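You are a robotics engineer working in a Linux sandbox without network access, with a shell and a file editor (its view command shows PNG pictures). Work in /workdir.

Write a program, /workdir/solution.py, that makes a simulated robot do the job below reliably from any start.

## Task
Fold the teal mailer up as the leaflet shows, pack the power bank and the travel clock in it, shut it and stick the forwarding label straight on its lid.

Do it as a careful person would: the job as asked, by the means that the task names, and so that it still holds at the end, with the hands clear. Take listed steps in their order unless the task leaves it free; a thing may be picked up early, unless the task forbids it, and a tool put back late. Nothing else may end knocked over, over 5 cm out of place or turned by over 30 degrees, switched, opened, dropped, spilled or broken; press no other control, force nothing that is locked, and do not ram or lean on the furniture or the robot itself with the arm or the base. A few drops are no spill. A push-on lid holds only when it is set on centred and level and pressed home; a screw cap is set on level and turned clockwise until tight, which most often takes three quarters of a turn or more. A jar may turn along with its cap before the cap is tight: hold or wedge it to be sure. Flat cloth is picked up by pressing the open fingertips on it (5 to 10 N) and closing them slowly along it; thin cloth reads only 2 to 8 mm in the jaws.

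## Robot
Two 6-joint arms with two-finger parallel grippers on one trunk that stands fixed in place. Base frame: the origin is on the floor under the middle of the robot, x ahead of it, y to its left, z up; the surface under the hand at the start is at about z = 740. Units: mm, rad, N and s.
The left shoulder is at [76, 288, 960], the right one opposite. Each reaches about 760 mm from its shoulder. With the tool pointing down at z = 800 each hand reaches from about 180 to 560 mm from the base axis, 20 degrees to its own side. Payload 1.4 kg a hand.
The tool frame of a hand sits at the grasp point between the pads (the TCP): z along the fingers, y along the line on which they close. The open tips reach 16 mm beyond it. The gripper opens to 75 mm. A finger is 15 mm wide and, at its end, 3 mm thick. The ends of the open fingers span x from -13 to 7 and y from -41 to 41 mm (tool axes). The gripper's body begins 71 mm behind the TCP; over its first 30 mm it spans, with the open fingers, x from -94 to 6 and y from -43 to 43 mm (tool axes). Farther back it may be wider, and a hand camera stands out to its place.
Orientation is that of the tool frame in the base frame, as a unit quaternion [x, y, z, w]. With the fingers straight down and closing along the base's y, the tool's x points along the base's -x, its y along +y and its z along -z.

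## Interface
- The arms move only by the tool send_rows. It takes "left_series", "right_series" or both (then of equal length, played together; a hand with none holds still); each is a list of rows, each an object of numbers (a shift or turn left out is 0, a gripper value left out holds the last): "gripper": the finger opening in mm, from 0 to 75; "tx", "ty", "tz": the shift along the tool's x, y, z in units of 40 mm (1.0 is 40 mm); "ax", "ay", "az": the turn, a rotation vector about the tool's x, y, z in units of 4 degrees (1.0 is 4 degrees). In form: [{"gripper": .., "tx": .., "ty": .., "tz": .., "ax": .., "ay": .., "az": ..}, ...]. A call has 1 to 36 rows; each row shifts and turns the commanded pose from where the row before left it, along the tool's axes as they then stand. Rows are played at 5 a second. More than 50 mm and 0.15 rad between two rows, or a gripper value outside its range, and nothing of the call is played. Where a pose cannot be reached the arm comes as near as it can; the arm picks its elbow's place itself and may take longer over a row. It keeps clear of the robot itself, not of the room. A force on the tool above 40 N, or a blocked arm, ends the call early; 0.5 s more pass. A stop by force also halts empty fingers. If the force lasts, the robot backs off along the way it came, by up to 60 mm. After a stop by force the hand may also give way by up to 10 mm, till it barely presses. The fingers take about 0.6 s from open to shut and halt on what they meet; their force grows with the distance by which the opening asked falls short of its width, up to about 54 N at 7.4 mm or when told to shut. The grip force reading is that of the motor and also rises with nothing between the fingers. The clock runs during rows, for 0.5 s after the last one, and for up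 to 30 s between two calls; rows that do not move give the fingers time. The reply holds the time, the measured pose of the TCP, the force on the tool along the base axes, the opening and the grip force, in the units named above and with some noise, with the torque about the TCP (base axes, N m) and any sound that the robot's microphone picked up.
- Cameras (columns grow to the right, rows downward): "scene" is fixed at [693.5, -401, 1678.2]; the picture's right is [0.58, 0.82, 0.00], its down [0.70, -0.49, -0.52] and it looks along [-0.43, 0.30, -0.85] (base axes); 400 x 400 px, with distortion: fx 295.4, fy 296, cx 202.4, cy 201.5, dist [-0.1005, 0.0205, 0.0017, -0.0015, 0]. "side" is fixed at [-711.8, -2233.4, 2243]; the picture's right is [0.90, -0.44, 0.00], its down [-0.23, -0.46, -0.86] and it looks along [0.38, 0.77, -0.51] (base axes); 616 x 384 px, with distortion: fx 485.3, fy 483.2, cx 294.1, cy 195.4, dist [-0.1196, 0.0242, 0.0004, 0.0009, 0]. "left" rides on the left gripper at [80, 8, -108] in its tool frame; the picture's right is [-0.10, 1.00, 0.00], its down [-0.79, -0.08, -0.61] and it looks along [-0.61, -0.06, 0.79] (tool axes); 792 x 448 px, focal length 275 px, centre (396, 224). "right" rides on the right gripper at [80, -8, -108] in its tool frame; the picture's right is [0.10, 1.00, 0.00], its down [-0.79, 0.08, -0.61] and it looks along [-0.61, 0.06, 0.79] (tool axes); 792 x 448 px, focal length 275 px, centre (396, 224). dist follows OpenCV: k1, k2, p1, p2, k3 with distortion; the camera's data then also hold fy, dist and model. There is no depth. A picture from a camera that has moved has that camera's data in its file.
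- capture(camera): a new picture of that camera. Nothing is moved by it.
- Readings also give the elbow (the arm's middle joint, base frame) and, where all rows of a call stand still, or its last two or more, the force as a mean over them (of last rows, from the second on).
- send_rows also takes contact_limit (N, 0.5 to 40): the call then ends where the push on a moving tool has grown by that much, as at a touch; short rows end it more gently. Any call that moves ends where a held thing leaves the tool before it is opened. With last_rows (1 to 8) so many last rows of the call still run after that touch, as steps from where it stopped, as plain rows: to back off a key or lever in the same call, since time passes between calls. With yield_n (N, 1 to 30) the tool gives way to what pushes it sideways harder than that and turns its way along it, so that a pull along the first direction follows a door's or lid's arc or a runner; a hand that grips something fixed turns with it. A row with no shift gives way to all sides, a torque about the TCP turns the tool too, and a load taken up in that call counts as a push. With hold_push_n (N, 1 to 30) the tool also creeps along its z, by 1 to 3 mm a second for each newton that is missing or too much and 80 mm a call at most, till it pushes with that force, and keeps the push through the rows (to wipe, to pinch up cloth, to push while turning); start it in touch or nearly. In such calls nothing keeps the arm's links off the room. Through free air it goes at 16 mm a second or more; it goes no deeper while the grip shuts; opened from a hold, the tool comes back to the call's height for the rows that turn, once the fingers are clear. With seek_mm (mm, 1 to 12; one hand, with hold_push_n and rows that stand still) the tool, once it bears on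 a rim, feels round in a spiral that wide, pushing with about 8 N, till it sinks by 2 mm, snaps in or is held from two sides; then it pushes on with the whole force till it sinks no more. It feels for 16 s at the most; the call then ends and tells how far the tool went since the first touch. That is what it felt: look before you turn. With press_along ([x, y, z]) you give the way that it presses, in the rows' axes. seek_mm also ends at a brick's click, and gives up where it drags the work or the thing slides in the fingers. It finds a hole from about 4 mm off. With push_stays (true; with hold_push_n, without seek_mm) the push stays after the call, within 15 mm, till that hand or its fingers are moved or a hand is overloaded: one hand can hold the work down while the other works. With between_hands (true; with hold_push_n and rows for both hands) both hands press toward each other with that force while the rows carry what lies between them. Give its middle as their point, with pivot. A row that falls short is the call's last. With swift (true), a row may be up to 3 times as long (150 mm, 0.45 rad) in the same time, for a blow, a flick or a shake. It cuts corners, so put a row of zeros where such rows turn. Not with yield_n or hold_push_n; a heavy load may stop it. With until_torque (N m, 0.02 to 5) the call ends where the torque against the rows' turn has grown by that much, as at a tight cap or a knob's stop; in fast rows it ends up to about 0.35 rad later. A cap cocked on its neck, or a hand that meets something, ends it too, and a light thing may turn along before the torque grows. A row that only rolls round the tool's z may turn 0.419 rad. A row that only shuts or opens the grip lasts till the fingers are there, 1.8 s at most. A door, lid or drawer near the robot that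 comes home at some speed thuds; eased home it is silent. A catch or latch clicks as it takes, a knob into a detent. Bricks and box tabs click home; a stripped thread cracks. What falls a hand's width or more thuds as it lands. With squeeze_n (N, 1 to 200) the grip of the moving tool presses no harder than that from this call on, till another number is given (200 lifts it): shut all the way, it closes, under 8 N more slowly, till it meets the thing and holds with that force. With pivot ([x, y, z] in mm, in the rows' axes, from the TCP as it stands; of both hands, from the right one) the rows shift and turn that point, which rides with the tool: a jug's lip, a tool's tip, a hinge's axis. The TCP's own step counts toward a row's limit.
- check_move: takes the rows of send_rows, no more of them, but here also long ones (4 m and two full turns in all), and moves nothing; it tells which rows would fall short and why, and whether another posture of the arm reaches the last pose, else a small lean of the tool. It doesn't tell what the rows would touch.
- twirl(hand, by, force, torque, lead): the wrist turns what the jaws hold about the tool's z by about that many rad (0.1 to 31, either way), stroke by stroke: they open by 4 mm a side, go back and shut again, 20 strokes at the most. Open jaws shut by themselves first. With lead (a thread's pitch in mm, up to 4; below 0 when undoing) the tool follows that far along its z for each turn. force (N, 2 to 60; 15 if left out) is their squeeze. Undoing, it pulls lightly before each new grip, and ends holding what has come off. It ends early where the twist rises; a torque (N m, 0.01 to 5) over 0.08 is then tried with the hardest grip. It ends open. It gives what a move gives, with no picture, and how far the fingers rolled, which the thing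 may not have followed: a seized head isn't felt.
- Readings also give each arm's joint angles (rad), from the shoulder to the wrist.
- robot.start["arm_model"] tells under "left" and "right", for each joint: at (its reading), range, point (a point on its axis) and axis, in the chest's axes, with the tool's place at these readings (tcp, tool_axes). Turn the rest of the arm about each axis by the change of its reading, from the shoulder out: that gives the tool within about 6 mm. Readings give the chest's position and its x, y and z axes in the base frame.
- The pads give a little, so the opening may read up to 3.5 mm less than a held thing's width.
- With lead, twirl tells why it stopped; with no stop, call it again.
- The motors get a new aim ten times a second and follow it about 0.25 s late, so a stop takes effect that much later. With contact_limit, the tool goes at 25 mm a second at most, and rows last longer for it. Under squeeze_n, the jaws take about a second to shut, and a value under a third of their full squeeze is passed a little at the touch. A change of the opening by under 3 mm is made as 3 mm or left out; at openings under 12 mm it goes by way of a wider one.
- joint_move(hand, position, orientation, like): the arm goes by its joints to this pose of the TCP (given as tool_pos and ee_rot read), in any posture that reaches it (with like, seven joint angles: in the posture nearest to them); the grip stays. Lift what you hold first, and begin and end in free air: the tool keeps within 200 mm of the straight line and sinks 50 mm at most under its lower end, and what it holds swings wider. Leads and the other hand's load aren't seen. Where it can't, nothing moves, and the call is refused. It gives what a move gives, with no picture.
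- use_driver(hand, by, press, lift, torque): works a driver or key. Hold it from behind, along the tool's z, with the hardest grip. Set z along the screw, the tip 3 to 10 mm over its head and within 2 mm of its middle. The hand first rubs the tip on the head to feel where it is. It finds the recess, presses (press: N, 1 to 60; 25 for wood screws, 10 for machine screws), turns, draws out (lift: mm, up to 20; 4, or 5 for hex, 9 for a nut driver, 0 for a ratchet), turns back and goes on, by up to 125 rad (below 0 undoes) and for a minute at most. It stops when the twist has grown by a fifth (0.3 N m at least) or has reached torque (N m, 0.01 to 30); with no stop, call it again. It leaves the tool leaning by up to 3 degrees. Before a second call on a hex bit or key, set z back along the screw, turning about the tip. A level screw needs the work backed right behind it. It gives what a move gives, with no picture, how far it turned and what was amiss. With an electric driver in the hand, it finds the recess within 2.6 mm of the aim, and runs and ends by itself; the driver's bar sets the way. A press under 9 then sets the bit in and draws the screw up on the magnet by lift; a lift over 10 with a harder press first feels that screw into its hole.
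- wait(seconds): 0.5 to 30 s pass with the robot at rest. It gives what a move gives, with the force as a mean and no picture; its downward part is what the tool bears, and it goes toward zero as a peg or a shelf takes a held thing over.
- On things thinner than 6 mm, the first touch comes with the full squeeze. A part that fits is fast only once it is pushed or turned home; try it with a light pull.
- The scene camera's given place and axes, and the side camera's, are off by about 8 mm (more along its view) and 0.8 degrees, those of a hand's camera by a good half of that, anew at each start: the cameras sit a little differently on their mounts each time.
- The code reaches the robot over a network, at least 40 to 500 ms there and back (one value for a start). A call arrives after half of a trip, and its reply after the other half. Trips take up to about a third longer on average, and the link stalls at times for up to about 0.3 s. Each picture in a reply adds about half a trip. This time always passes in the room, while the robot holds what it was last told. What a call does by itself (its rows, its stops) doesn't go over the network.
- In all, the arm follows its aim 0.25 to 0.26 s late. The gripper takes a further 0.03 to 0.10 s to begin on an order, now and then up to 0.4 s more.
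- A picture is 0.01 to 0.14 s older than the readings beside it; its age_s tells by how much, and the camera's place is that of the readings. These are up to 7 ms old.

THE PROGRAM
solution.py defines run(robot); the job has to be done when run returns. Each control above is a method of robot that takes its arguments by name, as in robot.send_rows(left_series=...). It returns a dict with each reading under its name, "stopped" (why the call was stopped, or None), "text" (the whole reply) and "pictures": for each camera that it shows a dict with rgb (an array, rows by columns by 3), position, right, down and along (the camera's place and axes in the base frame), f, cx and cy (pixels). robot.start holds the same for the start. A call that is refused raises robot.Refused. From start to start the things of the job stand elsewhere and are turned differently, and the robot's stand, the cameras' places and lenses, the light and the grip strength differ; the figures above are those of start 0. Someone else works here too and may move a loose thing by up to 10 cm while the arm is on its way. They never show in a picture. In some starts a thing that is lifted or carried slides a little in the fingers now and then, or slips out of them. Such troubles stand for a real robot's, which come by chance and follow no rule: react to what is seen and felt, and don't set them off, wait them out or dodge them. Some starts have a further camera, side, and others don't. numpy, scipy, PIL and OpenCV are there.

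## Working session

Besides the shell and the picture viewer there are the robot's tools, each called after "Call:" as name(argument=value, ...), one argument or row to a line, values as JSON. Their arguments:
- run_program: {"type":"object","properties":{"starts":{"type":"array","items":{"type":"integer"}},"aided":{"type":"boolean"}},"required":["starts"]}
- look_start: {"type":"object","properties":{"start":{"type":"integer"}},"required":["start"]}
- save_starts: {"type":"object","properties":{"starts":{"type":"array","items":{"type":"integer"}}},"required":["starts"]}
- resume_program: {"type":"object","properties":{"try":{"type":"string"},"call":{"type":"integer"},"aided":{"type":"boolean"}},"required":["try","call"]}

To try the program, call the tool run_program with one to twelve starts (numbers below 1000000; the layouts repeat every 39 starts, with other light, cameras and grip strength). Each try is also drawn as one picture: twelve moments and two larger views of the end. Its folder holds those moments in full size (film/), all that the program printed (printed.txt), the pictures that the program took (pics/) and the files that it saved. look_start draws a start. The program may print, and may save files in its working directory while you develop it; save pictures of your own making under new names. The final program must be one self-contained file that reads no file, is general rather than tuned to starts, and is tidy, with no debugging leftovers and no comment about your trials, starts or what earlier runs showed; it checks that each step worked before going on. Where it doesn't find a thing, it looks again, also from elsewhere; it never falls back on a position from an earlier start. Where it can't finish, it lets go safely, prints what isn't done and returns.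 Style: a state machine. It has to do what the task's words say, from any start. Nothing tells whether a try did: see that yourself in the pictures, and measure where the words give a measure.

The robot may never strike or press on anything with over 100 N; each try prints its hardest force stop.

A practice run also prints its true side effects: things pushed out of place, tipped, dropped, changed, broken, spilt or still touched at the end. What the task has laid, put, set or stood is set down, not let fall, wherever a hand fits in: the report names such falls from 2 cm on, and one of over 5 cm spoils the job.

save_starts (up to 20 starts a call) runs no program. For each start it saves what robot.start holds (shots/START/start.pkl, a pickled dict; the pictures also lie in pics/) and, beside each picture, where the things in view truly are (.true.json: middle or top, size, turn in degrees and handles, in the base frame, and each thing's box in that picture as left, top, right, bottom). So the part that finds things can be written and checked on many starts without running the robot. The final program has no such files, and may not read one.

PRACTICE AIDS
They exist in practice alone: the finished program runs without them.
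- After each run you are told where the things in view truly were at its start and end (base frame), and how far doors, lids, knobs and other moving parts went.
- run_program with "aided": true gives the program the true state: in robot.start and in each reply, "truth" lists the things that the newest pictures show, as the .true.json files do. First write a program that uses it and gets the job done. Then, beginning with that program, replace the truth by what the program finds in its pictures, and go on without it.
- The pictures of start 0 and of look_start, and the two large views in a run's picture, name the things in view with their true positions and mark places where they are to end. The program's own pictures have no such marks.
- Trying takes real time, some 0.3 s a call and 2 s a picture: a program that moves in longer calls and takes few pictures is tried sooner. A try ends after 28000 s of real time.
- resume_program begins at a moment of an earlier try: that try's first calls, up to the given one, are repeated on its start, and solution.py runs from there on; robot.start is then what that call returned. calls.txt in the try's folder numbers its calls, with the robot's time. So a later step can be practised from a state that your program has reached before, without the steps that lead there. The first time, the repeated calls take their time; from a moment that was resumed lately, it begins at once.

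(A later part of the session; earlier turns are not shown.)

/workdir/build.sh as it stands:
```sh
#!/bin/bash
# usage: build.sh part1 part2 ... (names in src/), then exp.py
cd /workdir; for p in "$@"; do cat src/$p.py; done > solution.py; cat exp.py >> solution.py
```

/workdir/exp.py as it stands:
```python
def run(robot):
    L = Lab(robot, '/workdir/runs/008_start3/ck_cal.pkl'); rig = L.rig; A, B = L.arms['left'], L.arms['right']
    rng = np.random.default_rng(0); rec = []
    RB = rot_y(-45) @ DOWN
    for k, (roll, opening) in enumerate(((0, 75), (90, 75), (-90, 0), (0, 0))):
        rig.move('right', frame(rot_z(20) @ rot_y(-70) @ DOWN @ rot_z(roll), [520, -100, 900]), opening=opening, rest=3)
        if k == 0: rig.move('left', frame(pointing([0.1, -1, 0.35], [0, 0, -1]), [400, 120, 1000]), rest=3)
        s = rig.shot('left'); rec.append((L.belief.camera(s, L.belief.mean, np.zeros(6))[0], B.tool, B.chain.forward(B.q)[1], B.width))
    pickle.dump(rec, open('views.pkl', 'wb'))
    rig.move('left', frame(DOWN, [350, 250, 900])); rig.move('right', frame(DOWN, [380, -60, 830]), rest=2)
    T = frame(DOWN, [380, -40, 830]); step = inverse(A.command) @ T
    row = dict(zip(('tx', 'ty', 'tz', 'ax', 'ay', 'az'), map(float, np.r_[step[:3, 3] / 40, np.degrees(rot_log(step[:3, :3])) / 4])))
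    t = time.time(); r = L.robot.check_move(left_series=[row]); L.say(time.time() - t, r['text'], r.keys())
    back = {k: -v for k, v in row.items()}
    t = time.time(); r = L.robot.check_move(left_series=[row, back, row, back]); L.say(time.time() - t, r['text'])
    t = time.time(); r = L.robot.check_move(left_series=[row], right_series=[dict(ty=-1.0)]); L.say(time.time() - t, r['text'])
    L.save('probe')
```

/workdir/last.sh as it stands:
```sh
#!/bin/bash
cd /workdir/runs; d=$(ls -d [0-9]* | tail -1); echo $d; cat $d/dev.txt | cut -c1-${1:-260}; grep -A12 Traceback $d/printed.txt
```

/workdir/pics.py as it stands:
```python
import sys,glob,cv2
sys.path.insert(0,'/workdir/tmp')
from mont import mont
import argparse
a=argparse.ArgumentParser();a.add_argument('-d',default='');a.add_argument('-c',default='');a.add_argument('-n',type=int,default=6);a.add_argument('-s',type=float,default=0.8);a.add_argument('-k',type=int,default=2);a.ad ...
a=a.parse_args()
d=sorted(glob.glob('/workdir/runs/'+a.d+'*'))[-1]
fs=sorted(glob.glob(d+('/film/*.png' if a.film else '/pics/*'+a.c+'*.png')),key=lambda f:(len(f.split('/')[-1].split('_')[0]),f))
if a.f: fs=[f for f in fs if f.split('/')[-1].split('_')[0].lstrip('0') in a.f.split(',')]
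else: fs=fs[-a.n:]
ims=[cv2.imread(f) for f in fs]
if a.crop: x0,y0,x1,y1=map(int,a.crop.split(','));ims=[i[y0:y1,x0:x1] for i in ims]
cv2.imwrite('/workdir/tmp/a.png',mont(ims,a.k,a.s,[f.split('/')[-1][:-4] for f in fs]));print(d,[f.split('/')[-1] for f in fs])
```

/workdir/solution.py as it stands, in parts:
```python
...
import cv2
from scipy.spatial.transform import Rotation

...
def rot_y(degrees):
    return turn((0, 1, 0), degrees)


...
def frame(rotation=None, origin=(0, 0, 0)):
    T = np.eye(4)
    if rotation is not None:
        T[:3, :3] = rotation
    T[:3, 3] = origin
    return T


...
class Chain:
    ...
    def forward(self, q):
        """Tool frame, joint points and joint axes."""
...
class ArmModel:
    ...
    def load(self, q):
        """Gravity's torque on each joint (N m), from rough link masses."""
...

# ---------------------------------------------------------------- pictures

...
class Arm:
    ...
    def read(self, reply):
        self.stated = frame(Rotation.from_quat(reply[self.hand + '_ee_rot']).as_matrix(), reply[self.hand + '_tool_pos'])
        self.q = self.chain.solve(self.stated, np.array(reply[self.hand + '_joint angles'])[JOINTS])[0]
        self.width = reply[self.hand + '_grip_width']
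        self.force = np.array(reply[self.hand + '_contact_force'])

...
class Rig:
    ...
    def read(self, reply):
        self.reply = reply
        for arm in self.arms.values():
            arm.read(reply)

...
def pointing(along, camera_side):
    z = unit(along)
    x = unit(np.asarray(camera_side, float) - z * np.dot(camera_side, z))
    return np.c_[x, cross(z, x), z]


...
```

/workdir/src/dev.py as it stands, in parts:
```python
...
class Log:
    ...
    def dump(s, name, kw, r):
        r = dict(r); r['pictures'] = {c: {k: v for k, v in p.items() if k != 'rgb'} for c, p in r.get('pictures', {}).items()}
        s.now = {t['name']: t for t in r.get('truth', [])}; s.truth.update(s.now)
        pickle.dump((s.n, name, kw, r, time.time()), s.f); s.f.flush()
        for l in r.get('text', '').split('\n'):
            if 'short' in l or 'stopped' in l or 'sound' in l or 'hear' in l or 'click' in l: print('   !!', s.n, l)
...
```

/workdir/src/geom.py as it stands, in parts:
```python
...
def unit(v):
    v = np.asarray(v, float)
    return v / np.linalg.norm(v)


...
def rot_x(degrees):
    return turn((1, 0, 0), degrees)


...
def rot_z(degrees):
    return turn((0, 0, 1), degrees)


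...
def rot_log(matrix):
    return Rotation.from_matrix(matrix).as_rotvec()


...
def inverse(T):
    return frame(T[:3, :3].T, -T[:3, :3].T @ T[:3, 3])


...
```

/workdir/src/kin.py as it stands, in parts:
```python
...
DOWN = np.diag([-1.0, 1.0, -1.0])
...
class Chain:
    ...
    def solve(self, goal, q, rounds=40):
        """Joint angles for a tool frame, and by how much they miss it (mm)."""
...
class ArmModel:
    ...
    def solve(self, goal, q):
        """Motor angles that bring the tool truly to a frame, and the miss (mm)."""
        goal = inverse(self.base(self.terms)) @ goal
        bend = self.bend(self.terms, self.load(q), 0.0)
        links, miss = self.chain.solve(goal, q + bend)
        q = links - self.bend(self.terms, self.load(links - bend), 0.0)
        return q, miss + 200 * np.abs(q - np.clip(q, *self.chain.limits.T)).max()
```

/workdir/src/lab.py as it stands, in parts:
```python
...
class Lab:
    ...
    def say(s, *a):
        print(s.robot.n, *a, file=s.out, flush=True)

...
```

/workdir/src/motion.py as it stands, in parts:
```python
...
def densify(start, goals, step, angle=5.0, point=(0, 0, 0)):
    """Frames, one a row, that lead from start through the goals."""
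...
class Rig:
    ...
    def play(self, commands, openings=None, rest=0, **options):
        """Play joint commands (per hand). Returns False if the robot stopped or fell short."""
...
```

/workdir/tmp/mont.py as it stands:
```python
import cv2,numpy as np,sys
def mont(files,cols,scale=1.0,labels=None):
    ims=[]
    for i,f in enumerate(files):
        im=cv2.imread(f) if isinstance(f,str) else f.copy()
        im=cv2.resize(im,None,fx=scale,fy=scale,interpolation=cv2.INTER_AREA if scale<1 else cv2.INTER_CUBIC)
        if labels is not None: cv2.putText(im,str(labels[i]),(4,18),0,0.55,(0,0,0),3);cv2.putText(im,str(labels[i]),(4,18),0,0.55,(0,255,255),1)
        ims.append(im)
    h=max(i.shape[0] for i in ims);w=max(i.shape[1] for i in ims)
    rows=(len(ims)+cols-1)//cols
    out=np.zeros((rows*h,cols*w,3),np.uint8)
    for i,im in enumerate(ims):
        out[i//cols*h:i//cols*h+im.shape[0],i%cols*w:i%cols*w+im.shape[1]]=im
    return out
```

```bash
cd /workdir; ./last.sh 900; python3 pics.py -c left -n 4 -s 0.9
```

```text
018_start3
Traceback (most recent call last):
  File "solution.py", line 840, in run
    if k == 0: rig.move('left', frame(pointing([0.1, -1, 0.35], [0, 0, -1]), [400, 120, 1000]), rest=3)
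               ~~~~~~~~^^^^^^^^^^^^^^^^^^^^^^^^^^^^^^^^^^^^^^^^^^^^^^^^^^^^^^^^^^^^^^^^^^^^^^^^^^^^^^^^
  File "solution.py", line 694, in move
    return self.follow(hand, densify(self.arms[hand].tool, goals, step, angle, point), **options)
           ~~~~~~~~~~~^^^^^^^^^^^^^^^^^^^^^^^^^^^^^^^^^^^^^^^^^^^^^^^^^^^^^^^^^^^^^^^^^^^^^^^^^^^
  File "solution.py", line 690, in follow
    return self.play({hand: arm.commands(arm.joint_path(frames))}, {hand: opening}, rest, **options)Traceback (most recent call last):
  File "/workdir/pics.py", line 13, in <module>
    cv2.imwrite('/workdir/tmp/a.png',mont(ims,a.k,a.s,[f.split('/')[-1][:-4] for f in fs]));print(d,[f.split('/')[-1] for f in fs])
                                     ~~~~^^^^^^^^^^^^^^^^^^^^^^^^^^^^^^^^^^^^^^^^^^^^^^^^^
  File "/workdir/tmp/mont.py", line 9, in mont
    h=max(i.shape[0] for i in ims);w=max(i.shape[1] for i in ims)
ValueError: max() iterable argument is empty
```

View /workdir/tmp/a.png

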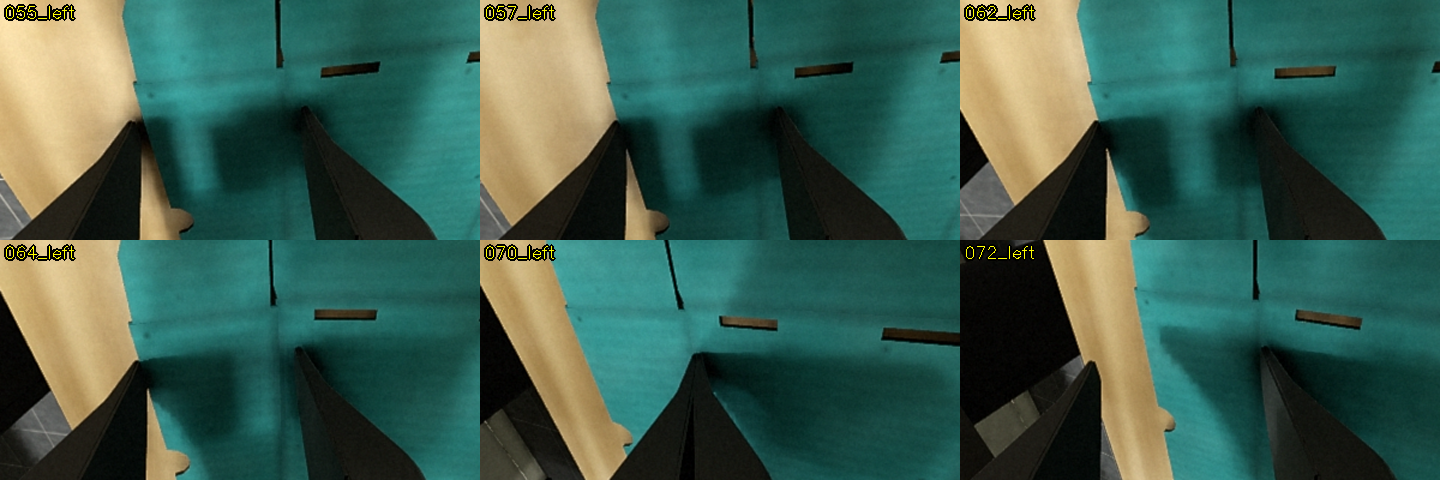

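```bash
cd /workdir; cat > dry.py <<'E'
"""Kinematic dry run of solution.py: catches crashes and unreachable poses."""
import sys,os,pickle,runpy,numpy as np
os.makedirs('/workdir/tmp/dry',exist_ok=True);os.chdir('/workdir/tmp/dry')
S=runpy.run_path('/workdir/solution.py');G=S['run'].__globals__
Rotation=G['Rotation']
class Fake:
    class Refused(Exception):pass
    def __init__(s):
        s.start=pickle.load(open('/workdir/shots/3/start.pkl','rb'));s.arms=None
        import json
        s.start['truth']=json.load(open('/workdir/shots/3/pics/000_scene.true.json'))['things']
    def link(s):
        if s.arms is None:
            import gc
            rig=[o for o in gc.get_objects() if type(o).__name__=='Rig'][0]
            s.rig=rig;s.arms=rig.arms;s.q={h:a.q.copy() for h,a in s.arms.items()};s.w={h:a.width for h,a in s.arms.items()};s.clock=0
    def reply(s):
        r=dict(s.start);r['pictures']={};r['stopped']=None;r['text']='';r['clock']=s.clock
        for h,a in s.arms.items():
            T=a.chain.forward(s.q[h])[0];r[h+'_tool_pos']=T[:3,3];r[h+'_ee_rot']=Rotation.from_matrix(T[:3,:3]).as_quat()
            r[h+'_joint angles']=np.insert(s.q[h],2,0);r[h+'_grip_width']=s.w[h]
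        return r
    def send_rows(s,**kw):
        s.link()
        for h,a in s.arms.items():
            rows=kw.get(h+'_series')
            if not rows:continue
            assert len(rows)<=36
            for r in rows:
                assert 40*np.linalg.norm([r.get(k,0) for k in('tx','ty','tz')])<=50 and np.radians(4*np.linalg.norm([r.get(k,0) for k in('ax','ay','az')]))<=.15
                if 'gripper' in r: s.w[h]=r['gripper']
            s.q[h]=a.q_command-np.clip(a.q_command-s.q[h],-a.friction,a.friction);n=len(rows)
        s.clock+=.7+.2*n
        return s.reply()
    def wait(s,seconds): s.link();s.clock+=seconds;return s.reply()
    def check_move(s,**kw): return {'text':''}
    def capture(s,camera):
        s.link();p=dict(s.start['pictures'][camera]);p['rgb']=np.zeros_like(p['rgb'])
        if camera in s.arms:
            a=s.arms[camera];C=a.chain.forward(s.q[camera])[0]@a.model.mount
            p.update(position=C[:3,3],right=C[:3,0],down=C[:3,1],along=C[:3,2])
        return {'pictures':{camera:p},'truth':s.start['truth'],'text':''}
f=Fake();S['run'](f);print('dry ok, clock',round(f.clock))
E
python3 - <<'E'
s=open('/workdir/exp.py').read()
s=s.replace("frame(pointing([0.1, -1, 0.35], [0, 0, -1]), [400, 120, 1000])","frame(pointing([0.2, -0.2, -1], [-0.3, 1, 0]), [520, 60, 900])").replace("[520, -100, 900]","[560, -90, 850]").replace("rot_y(-70)","rot_y(-60)")
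s=s.replace("frame(pointing([0.2, -0.2, -1], [-0.3, 1, 0]), [520, 60, 900])","frame(pointing([0.15, -0.5, -1], [0, 1, 0]), [450, 70, 930])")
open('/workdir/exp.py','w').write(s)
E
./build.sh geom kin model edges estimate motion dev lab; python3 dry.py
```

```text
dry ok, clock 32
```

Call:
resume_program(
  try="008_start3",
  call=28,
)

```text
start 3: the program ran to its end; ended at 92 s after 14 calls; force stops 0; side effects: none; picture: runs/019_start3/film.png
truly, at the start (base frame, mm): teal mailer middle [458.0, 48.0, 741.0], turned -90.0 degrees; power bank middle [457.0, -260.0, 748.0], turned -92.0 degrees; teal mailer inside top [462.0, 48.0, 743.0], turned -90.0 degrees; travel clock middle [588.0, -161.0, 749.0], turned -71.0 degrees; forwarding label middle [588.0, 305.0, 815.0], turned -66.0 degrees; teal mailer left front ear middle [371.0, 157.0, 741.0], turned to -0.0 degrees (shut 90.0, open 0.0); teal mailer front wall middle [371.0, 47.0, 741.0], turned to 0.0 degrees (shut 90.0, open 0.0); teal mailer left outer wall middle [457.0, 168.0, 741.0], turned to -0.0 degrees (shut 90.0, open 0.0); teal mailer left wall top middle [457.0, 203.0, 741.0], turned to -0.0 degrees (shut 90.0, open 0.0); teal mailer left inner wall middle [457.0, 237.0, 741.0], turned to 0.0 degrees (shut 90.0, open 0.0); teal mailer right front ear middle [373.0, -63.0, 741.0], turned to -0.0 degrees (shut 90.0, open 0.0); teal mailer left back ear middle [544.0, 159.0, 741.0], turned to 0.0 degrees (shut 90.0, open 0.0); teal mailer right outer wall middle [459.0, -72.0, 741.0], turned to -0.0 degrees (shut 90.0, open 0.0); teal mailer back wall middle [546.0, 49.0, 741.0], turned to -0.0 degrees (shut 90.0, open 0.0); teal mailer right wall top middle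 [460.0, -107.0, 741.0], turned to -0.0 degrees (shut 90.0, open 0.0); teal mailer right back ear middle [546.0, -61.0, 741.0], turned to -0.0 degrees (shut 90.0, open 0.0)
truly, at the end (base frame, mm): teal mailer middle [458.0, 48.0, 741.0], turned -90.0 degrees; power bank middle [457.0, -260.0, 748.0], turned -92.0 degrees; teal mailer inside top [462.0, 48.0, 743.0], turned -90.0 degrees; travel clock middle [588.0, -161.0, 749.0], turned -71.0 degrees; forwarding label middle [588.0, 305.0, 815.0], turned -66.0 degrees; teal mailer right front ear middle [373.0, -63.0, 741.0], turned to -0.0 degrees (shut 90.0, open 0.0); teal mailer right outer wall middle [459.0, -72.0, 741.0], turned to -0.0 degrees (shut 90.0, open 0.0); teal mailer front wall middle [371.0, 47.0, 741.0], turned to 0.0 degrees (shut 90.0, open 0.0); teal mailer right wall top middle [460.0, -107.0, 741.0], turned to -0.0 degrees (shut 90.0, open 0.0); teal mailer right inner wall middle [460.0, -141.0, 741.0], turned to 0.0 degrees (shut 90.0, open 0.0); teal mailer right back ear middle [546.0, -61.0, 741.0], turned to -0.0 degrees (shut 90.0, open 0.0); teal mailer left front ear middle [371.0, 157.0, 741.0], turned to -0.0 degrees (shut 90.0, open 0.0); teal mailer left inner wall middle [457.0, 237.0, 741.0], turned to 0.0 degrees (shut 90.0, open 0.0); teal mailer left wall top middle [457.0, 203.0, 741.0], turned to -0.0 degrees (shut 90.0, open 0.0); teal mailer back wall middle [546.0, 49.0, 741.0], turned to -0.0 degrees (shut 90.0, open 0.0); teal mailer left outer wall middle [457.0, 168.0, 741.0], turned to -0.0 degrees (shut 90.0, open 0.0)
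truly, parts that move: teal mailer left front ear turns from 90 (shut) to 0 (open) degrees: -0 at the start, -0 to -0 on the way, -0 at the end; teal mailer front wall turns from 90 (shut) to 0 (open) degrees: 0 at the start, 0 to 0 on the way, 0 at the end; teal mailer left outer wall turns from 90 (shut) to 0 (open) degrees: -0 at the start, -0 to -0 on the way, -0 at the end; teal mailer left wall top turns from 90 (shut) to 0 (open) degrees: -0 at the start, -0 to -0 on the way, -0 at the end; teal mailer left inner wall turns from 90 (shut) to 0 (open) degrees: 0 at the start, 0 to 0 on the way, 0 at the end; teal mailer right front ear turns from 90 (shut) to 0 (open) degrees: -0 at the start, -0 to -0 on the way, -0 at the end; teal mailer left back ear turns from 90 (shut) to 0 (open) degrees: 0 at the start, 0 to 0 on the way, 0 at the end; teal mailer right outer wall turns from 90 (shut) to 0 (open) degrees: -0 at the start, -0 to -0 on the way, -0 at the end
   !! 40 left hand would fall short: row 1 (row 1: the arm would meet the other arm; short by 151.0 mm and 0.035 rad; no clear posture reaches the last pose from here)
   !! 41 left hand would fall short: row 1, 2, 3, 4 (row 1: the arm would meet the other arm; short by 151.0 mm and 0.035 rad; another posture of the arm reaches the last pose)
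   !! 42 left hand would fall short: row 1 (row 1: the arm would meet the other arm; short by 125.0 mm and 0.052 rad; no clear posture reaches the last pose from here)
```

```bash
cd /workdir; ./last.sh 900; python3 pics.py -c left -n 4 -s 0.9
```

```text
019_start3
40 0.11722660064697266 left hand would fall short: row 1 (row 1: the arm would meet the other arm; short by 151.0 mm and 0.035 rad; no clear posture reaches the last pose from here) dict_keys(['stopped', 'text', 'left hand would fall short', 'pictures'])
41 0.35320425033569336 left hand would fall short: row 1, 2, 3, 4 (row 1: the arm would meet the other arm; short by 151.0 mm and 0.035 rad; another posture of the arm reaches the last pose)
42 0.11652302742004395 left hand would fall short: row 1 (row 1: the arm would meet the other arm; short by 125.0 mm and 0.052 rad; no clear posture reaches the last pose from here)
42 checkpoint probe
/workdir/runs/019_start3 ['041_left.png', '044_left.png', '047_left.png', '049_left.png']
```

View /workdir/tmp/a.png

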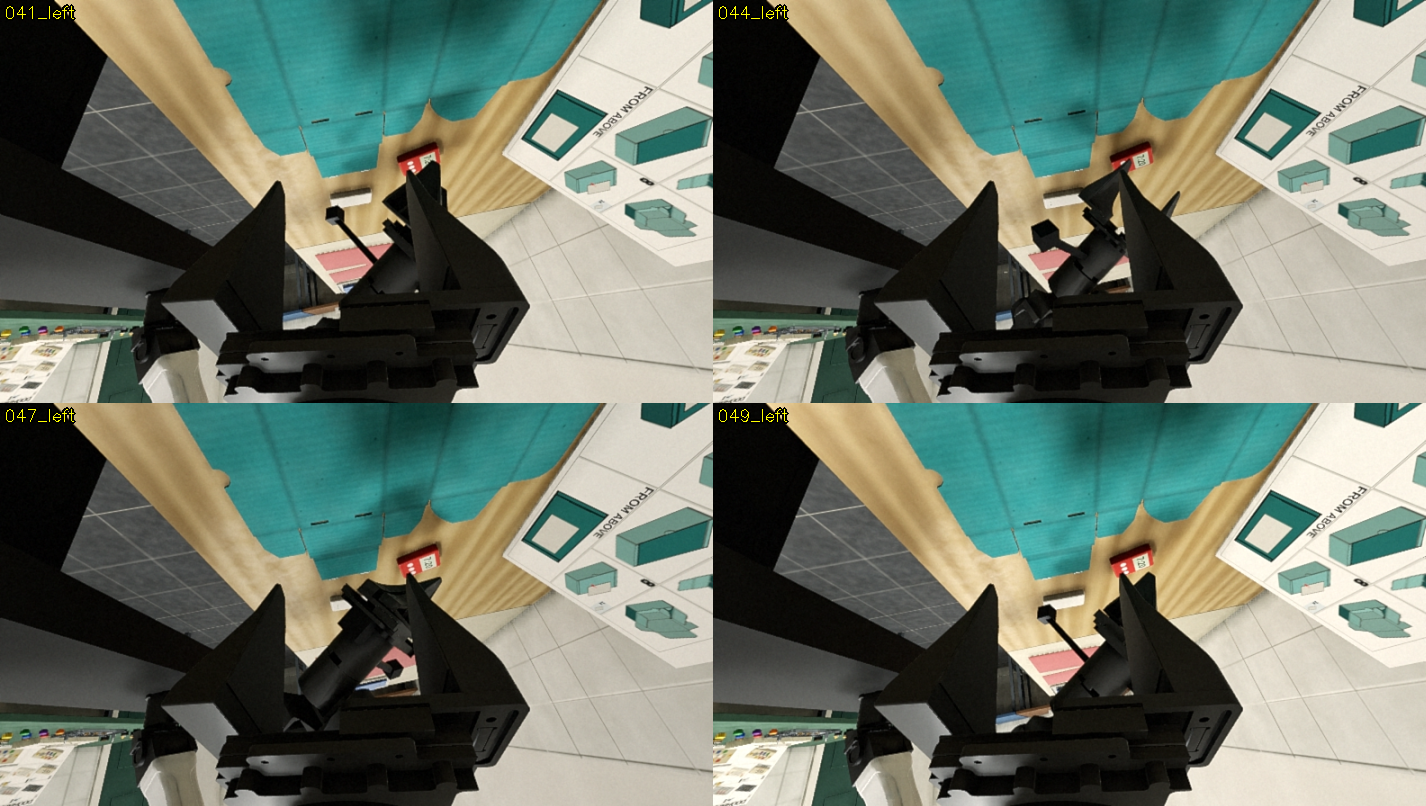

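```bash
cd /workdir; cat > exp.py <<'E'
import re

def row_to(A, B):
    step = inverse(A) @ B
    return dict(zip(('tx', 'ty', 'tz', 'ax', 'ay', 'az'), map(float, np.r_[step[:3, 3] / 40, np.degrees(rot_log(step[:3, :3])) / 4])))

def run(robot):
    L = Lab(robot, '/workdir/runs/008_start3/ck_cal.pkl'); rig = L.rig; A, B = L.arms['left'], L.arms['right']
    rng = np.random.default_rng(0); rec = []
    def orient(sg):
        return rot_z(-sg * rng.uniform(0, 100)) @ rot_y(-rng.uniform(-15, 65)) @ rot_x(rng.uniform(-25, 25)) @ DOWN @ rot_z(rng.uniform(-120, 120))
    def ok(arm, frames):
        q = arm.q
        for T in frames:
            q, miss = arm.chain.solve(T, q)
            if miss > 1 or np.minimum(q - arm.chain.limits[:, 0], arm.chain.limits[:, 1] - q).min() < .05: return None
        return q
    t0 = time.time()
    for wl, wr in ((0, 0), (75, 75), (75, 0)):
        rig.play({'left': [], 'right': []}, {'left': wl, 'right': wr}, rest=4); n = 0
        while n < (3 if 'dry' in os.getcwd() else 170):
            TB = frame(orient(-1), [rng.uniform(330, 450), rng.uniform(-80, 20), rng.uniform(780, 850)])
            d = unit([rng.uniform(-1, 1), 1, rng.uniform(-.3, .6)]); R = orient(1)
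            g = TB[:3, 3] + rng.normal(size=3) * 25
            T0, T1 = frame(R, g + 270 * d), frame(R, g - 30 * d)
            if T0[2, 3] < 745: continue
            qb = ok(B, densify(B.command, [TB], 120, 25))
            if qb is None or ok(A, densify(A.command, [T0, frame(R, g + 40 * d)], 120, 25)) is None: continue
            n += 1
            rows = [row_to(A.command, T0)] + [row_to(T0, frame(R, T0[:3, 3] - 20 * d))] * 14
            r = L.robot.robot.check_move(left_series=rows, right_series=[row_to(B.command, TB)] + [{}] * 14)['text']
            m = re.search(r'left hand would fall short: row (\d+)', r)
            if not m or 'right hand would fall short: row 1' in r and re.search(r'right hand would fall short: row 1\D', r) or m.group(1) == '1' or 'other arm' not in r:
                rec.append(dict(kind='skip', text=r)); continue
            k = int(m.group(1)); Ta = frame(R, T0[:3, 3] - 20 * (k - 2) * d)
            rows = [row_to(A.command, T0), row_to(T0, Ta)] + [row_to(Ta, frame(R, Ta[:3, 3] - 2 * d))] * 13
            r2 = L.robot.robot.check_move(left_series=rows, right_series=[row_to(B.command, TB)] + [{}] * 14)['text']
            m = re.search(r'left hand would fall short: row (\d+)', r2)
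            if not m: rec.append(dict(kind='skip', text=r2)); continue
            Ts = frame(R, Ta[:3, 3] - 2 * (int(m.group(1)) - 2.5) * d)
            rec.append(dict(kind='hit', A=Ts, B=TB, d=d, qa=ok(A, densify(A.command, [T0, Ts], 120, 25)), qb=qb, w=(wl, wr), text=r2, text1=r))
            if time.time() - t0 > 1500: break
        pickle.dump(rec, open('rec.pkl', 'wb'))
    L.say(time.time() - t0, sum(r['kind'] == 'hit' for r in rec), len(rec))
    for r in rec[:6]: L.say(r['kind'], r['text'])
E
./build.sh geom kin model edges estimate motion dev lab; python3 dry.py
```

```text
dry ok, clock 5
```

Call:
resume_program(
  try="008_start3",
  call=28,
)

```text
start 3: the program ran to its end; ended at 201 s after 823 calls; force stops 0; side effects: none; picture: runs/020_start3/film.png
truly, at the start (base frame, mm): teal mailer middle [458.0, 48.0, 741.0], turned -90.0 degrees; power bank middle [457.0, -260.0, 748.0], turned -92.0 degrees; teal mailer inside top [462.0, 48.0, 743.0], turned -90.0 degrees; travel clock middle [588.0, -161.0, 749.0], turned -71.0 degrees; forwarding label middle [588.0, 305.0, 815.0], turned -66.0 degrees; teal mailer left front ear middle [371.0, 157.0, 741.0], turned to -0.0 degrees (shut 90.0, open 0.0); teal mailer front wall middle [371.0, 47.0, 741.0], turned to 0.0 degrees (shut 90.0, open 0.0); teal mailer left outer wall middle [457.0, 168.0, 741.0], turned to -0.0 degrees (shut 90.0, open 0.0); teal mailer left wall top middle [457.0, 203.0, 741.0], turned to -0.0 degrees (shut 90.0, open 0.0); teal mailer left inner wall middle [457.0, 237.0, 741.0], turned to 0.0 degrees (shut 90.0, open 0.0); teal mailer right front ear middle [373.0, -63.0, 741.0], turned to -0.0 degrees (shut 90.0, open 0.0); teal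 mailer left back ear middle [544.0, 159.0, 741.0], turned to 0.0 degrees (shut 90.0, open 0.0); teal mailer right outer wall middle [459.0, -72.0, 741.0], turned to -0.0 degrees (shut 90.0, open 0.0); teal mailer back wall middle [546.0, 49.0, 741.0], turned to -0.0 degrees (shut 90.0, open 0.0); teal mailer right wall top middle [460.0, -107.0, 741.0], turned to -0.0 degrees (shut 90.0, open 0.0); teal mailer right back ear middle [546.0, -61.0, 741.0], turned to -0.0 degrees (shut 90.0, open 0.0)
truly, at the end (base frame, mm): teal mailer middle [458.0, 48.0, 741.0], turned -90.0 degrees; power bank middle [457.0, -260.0, 748.0], turned -92.0 degrees; teal mailer inside top [462.0, 48.0, 743.0], turned -90.0 degrees; travel clock middle [588.0, -161.0, 749.0], turned -71.0 degrees; forwarding label middle [588.0, 305.0, 815.0], turned -66.0 degrees; teal mailer left front ear middle [371.0, 157.0, 741.0], turned to -0.0 degrees (shut 90.0, open 0.0); teal mailer left inner wall middle [457.0, 237.0, 741.0], turned to 0.0 degrees (shut 90.0, open 0.0); teal mailer left wall top middle [457.0, 203.0, 741.0], turned to -0.0 degrees (shut 90.0, open 0.0); teal mailer left outer wall middle [457.0, 168.0, 741.0], turned to -0.0 degrees (shut 90.0, open 0.0); teal mailer right inner wall middle [460.0, -141.0, 741.0], turned to 0.0 degrees (shut 90.0, open 0.0); teal mailer right front ear middle [373.0, -63.0, 741.0], turned to -0.0 degrees (shut 90.0, open 0.0); teal mailer front wall middle [371.0, 47.0, 741.0], turned to 0.0 degrees (shut 90.0, open 0.0); teal mailer right wall top middle [460.0, -107.0, 741.0], turned to -0.0 degrees (shut 90.0, open 0.0); teal mailer right outer wall middle [459.0, -72.0, 741.0], turned to -0.0 degrees (shut 90.0, open 0.0); teal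 mailer left back ear middle [544.0, 159.0, 741.0], turned to 0.0 degrees (shut 90.0, open 0.0); label feeder middle [632.0, 325.0, 777.0], turned -66.0 degrees
truly, parts that move: teal mailer left front ear turns from 90 (shut) to 0 (open) degrees: -0 at the start, -0 to -0 on the way, -0 at the end; teal mailer front wall turns from 90 (shut) to 0 (open) degrees: 0 at the start, 0 to 0 on the way, 0 at the end; teal mailer left outer wall turns from 90 (shut) to 0 (open) degrees: -0 at the start, -0 to -0 on the way, -0 at the end; teal mailer left wall top turns from 90 (shut) to 0 (open) degrees: -0 at the start, -0 to -0 on the way, -0 at the end; teal mailer left inner wall turns from 90 (shut) to 0 (open) degrees: 0 at the start, 0 to 0 on the way, 0 at the end; teal mailer right front ear turns from 90 (shut) to 0 (open) degrees: -0 at the start, -0 to -0 on the way, -0 at the end; teal mailer left back ear turns from 90 (shut) to 0 (open) degrees: 0 at the start, 0 to 0 on the way, 0 at the end; teal mailer right outer wall turns from 90 (shut) to 0 (open) degrees: -0 at the start, -0 to -0 on the way, -0 at the end
```

```bash
cd /workdir; ./last.sh 600
```

```text
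020_start3
31 209.16729521751404 310 510
31 skip every row is in reach
31 hit left hand would fall short: row 10, 11, 12, 13, 14, 15 (row 10: the arm would meet the other arm; short by 4.0 mm and 0.0 rad; another posture of the arm reaches the last pose)
31 hit left hand would fall short: row 8, 9, 10, 11, 12, 13, 14, 15 (row 8: the arm would meet the other arm; short by 5.0 mm and 0.0 rad; another posture of the arm reaches the last pose)
31 skip every row is in reach
31 hit left hand would fall short: row 2, 3, 4, 5, 6, 7, 8, 9, 10, 11, 12, 13, 14, 15 (row 2: the arm would meet the other arm; short by 4.0 mm and 0.0 rad; another posture of the arm reaches the last pose)
31 skip every row is in reach
```

```bash
cd /workdir && ls && wc -l src/*.py && cat build.sh last.sh
```

```text
build.sh
dry.py
exp.py
last.sh
pics
pics.py
runs
shots
solution.py
src
start0
tmp
   26 src/dev.py
   66 src/edges.py
  195 src/estimate.py
   61 src/geom.py
  114 src/kin.py
  105 src/lab.py
  117 src/model.py
  147 src/motion.py
  831 total
#!/bin/bash
# usage: build.sh part1 part2 ... (names in src/), then exp.py
cd /workdir; for p in "$@"; do cat src/$p.py; done > solution.py; cat exp.py >> solution.py
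#!/bin/bash
cd /workdir/runs; d=$(ls -d [0-9]* | tail -1); echo $d; cat $d/dev.txt | cut -c1-${1:-260}; grep -A12 Traceback $d/printed.txt
```

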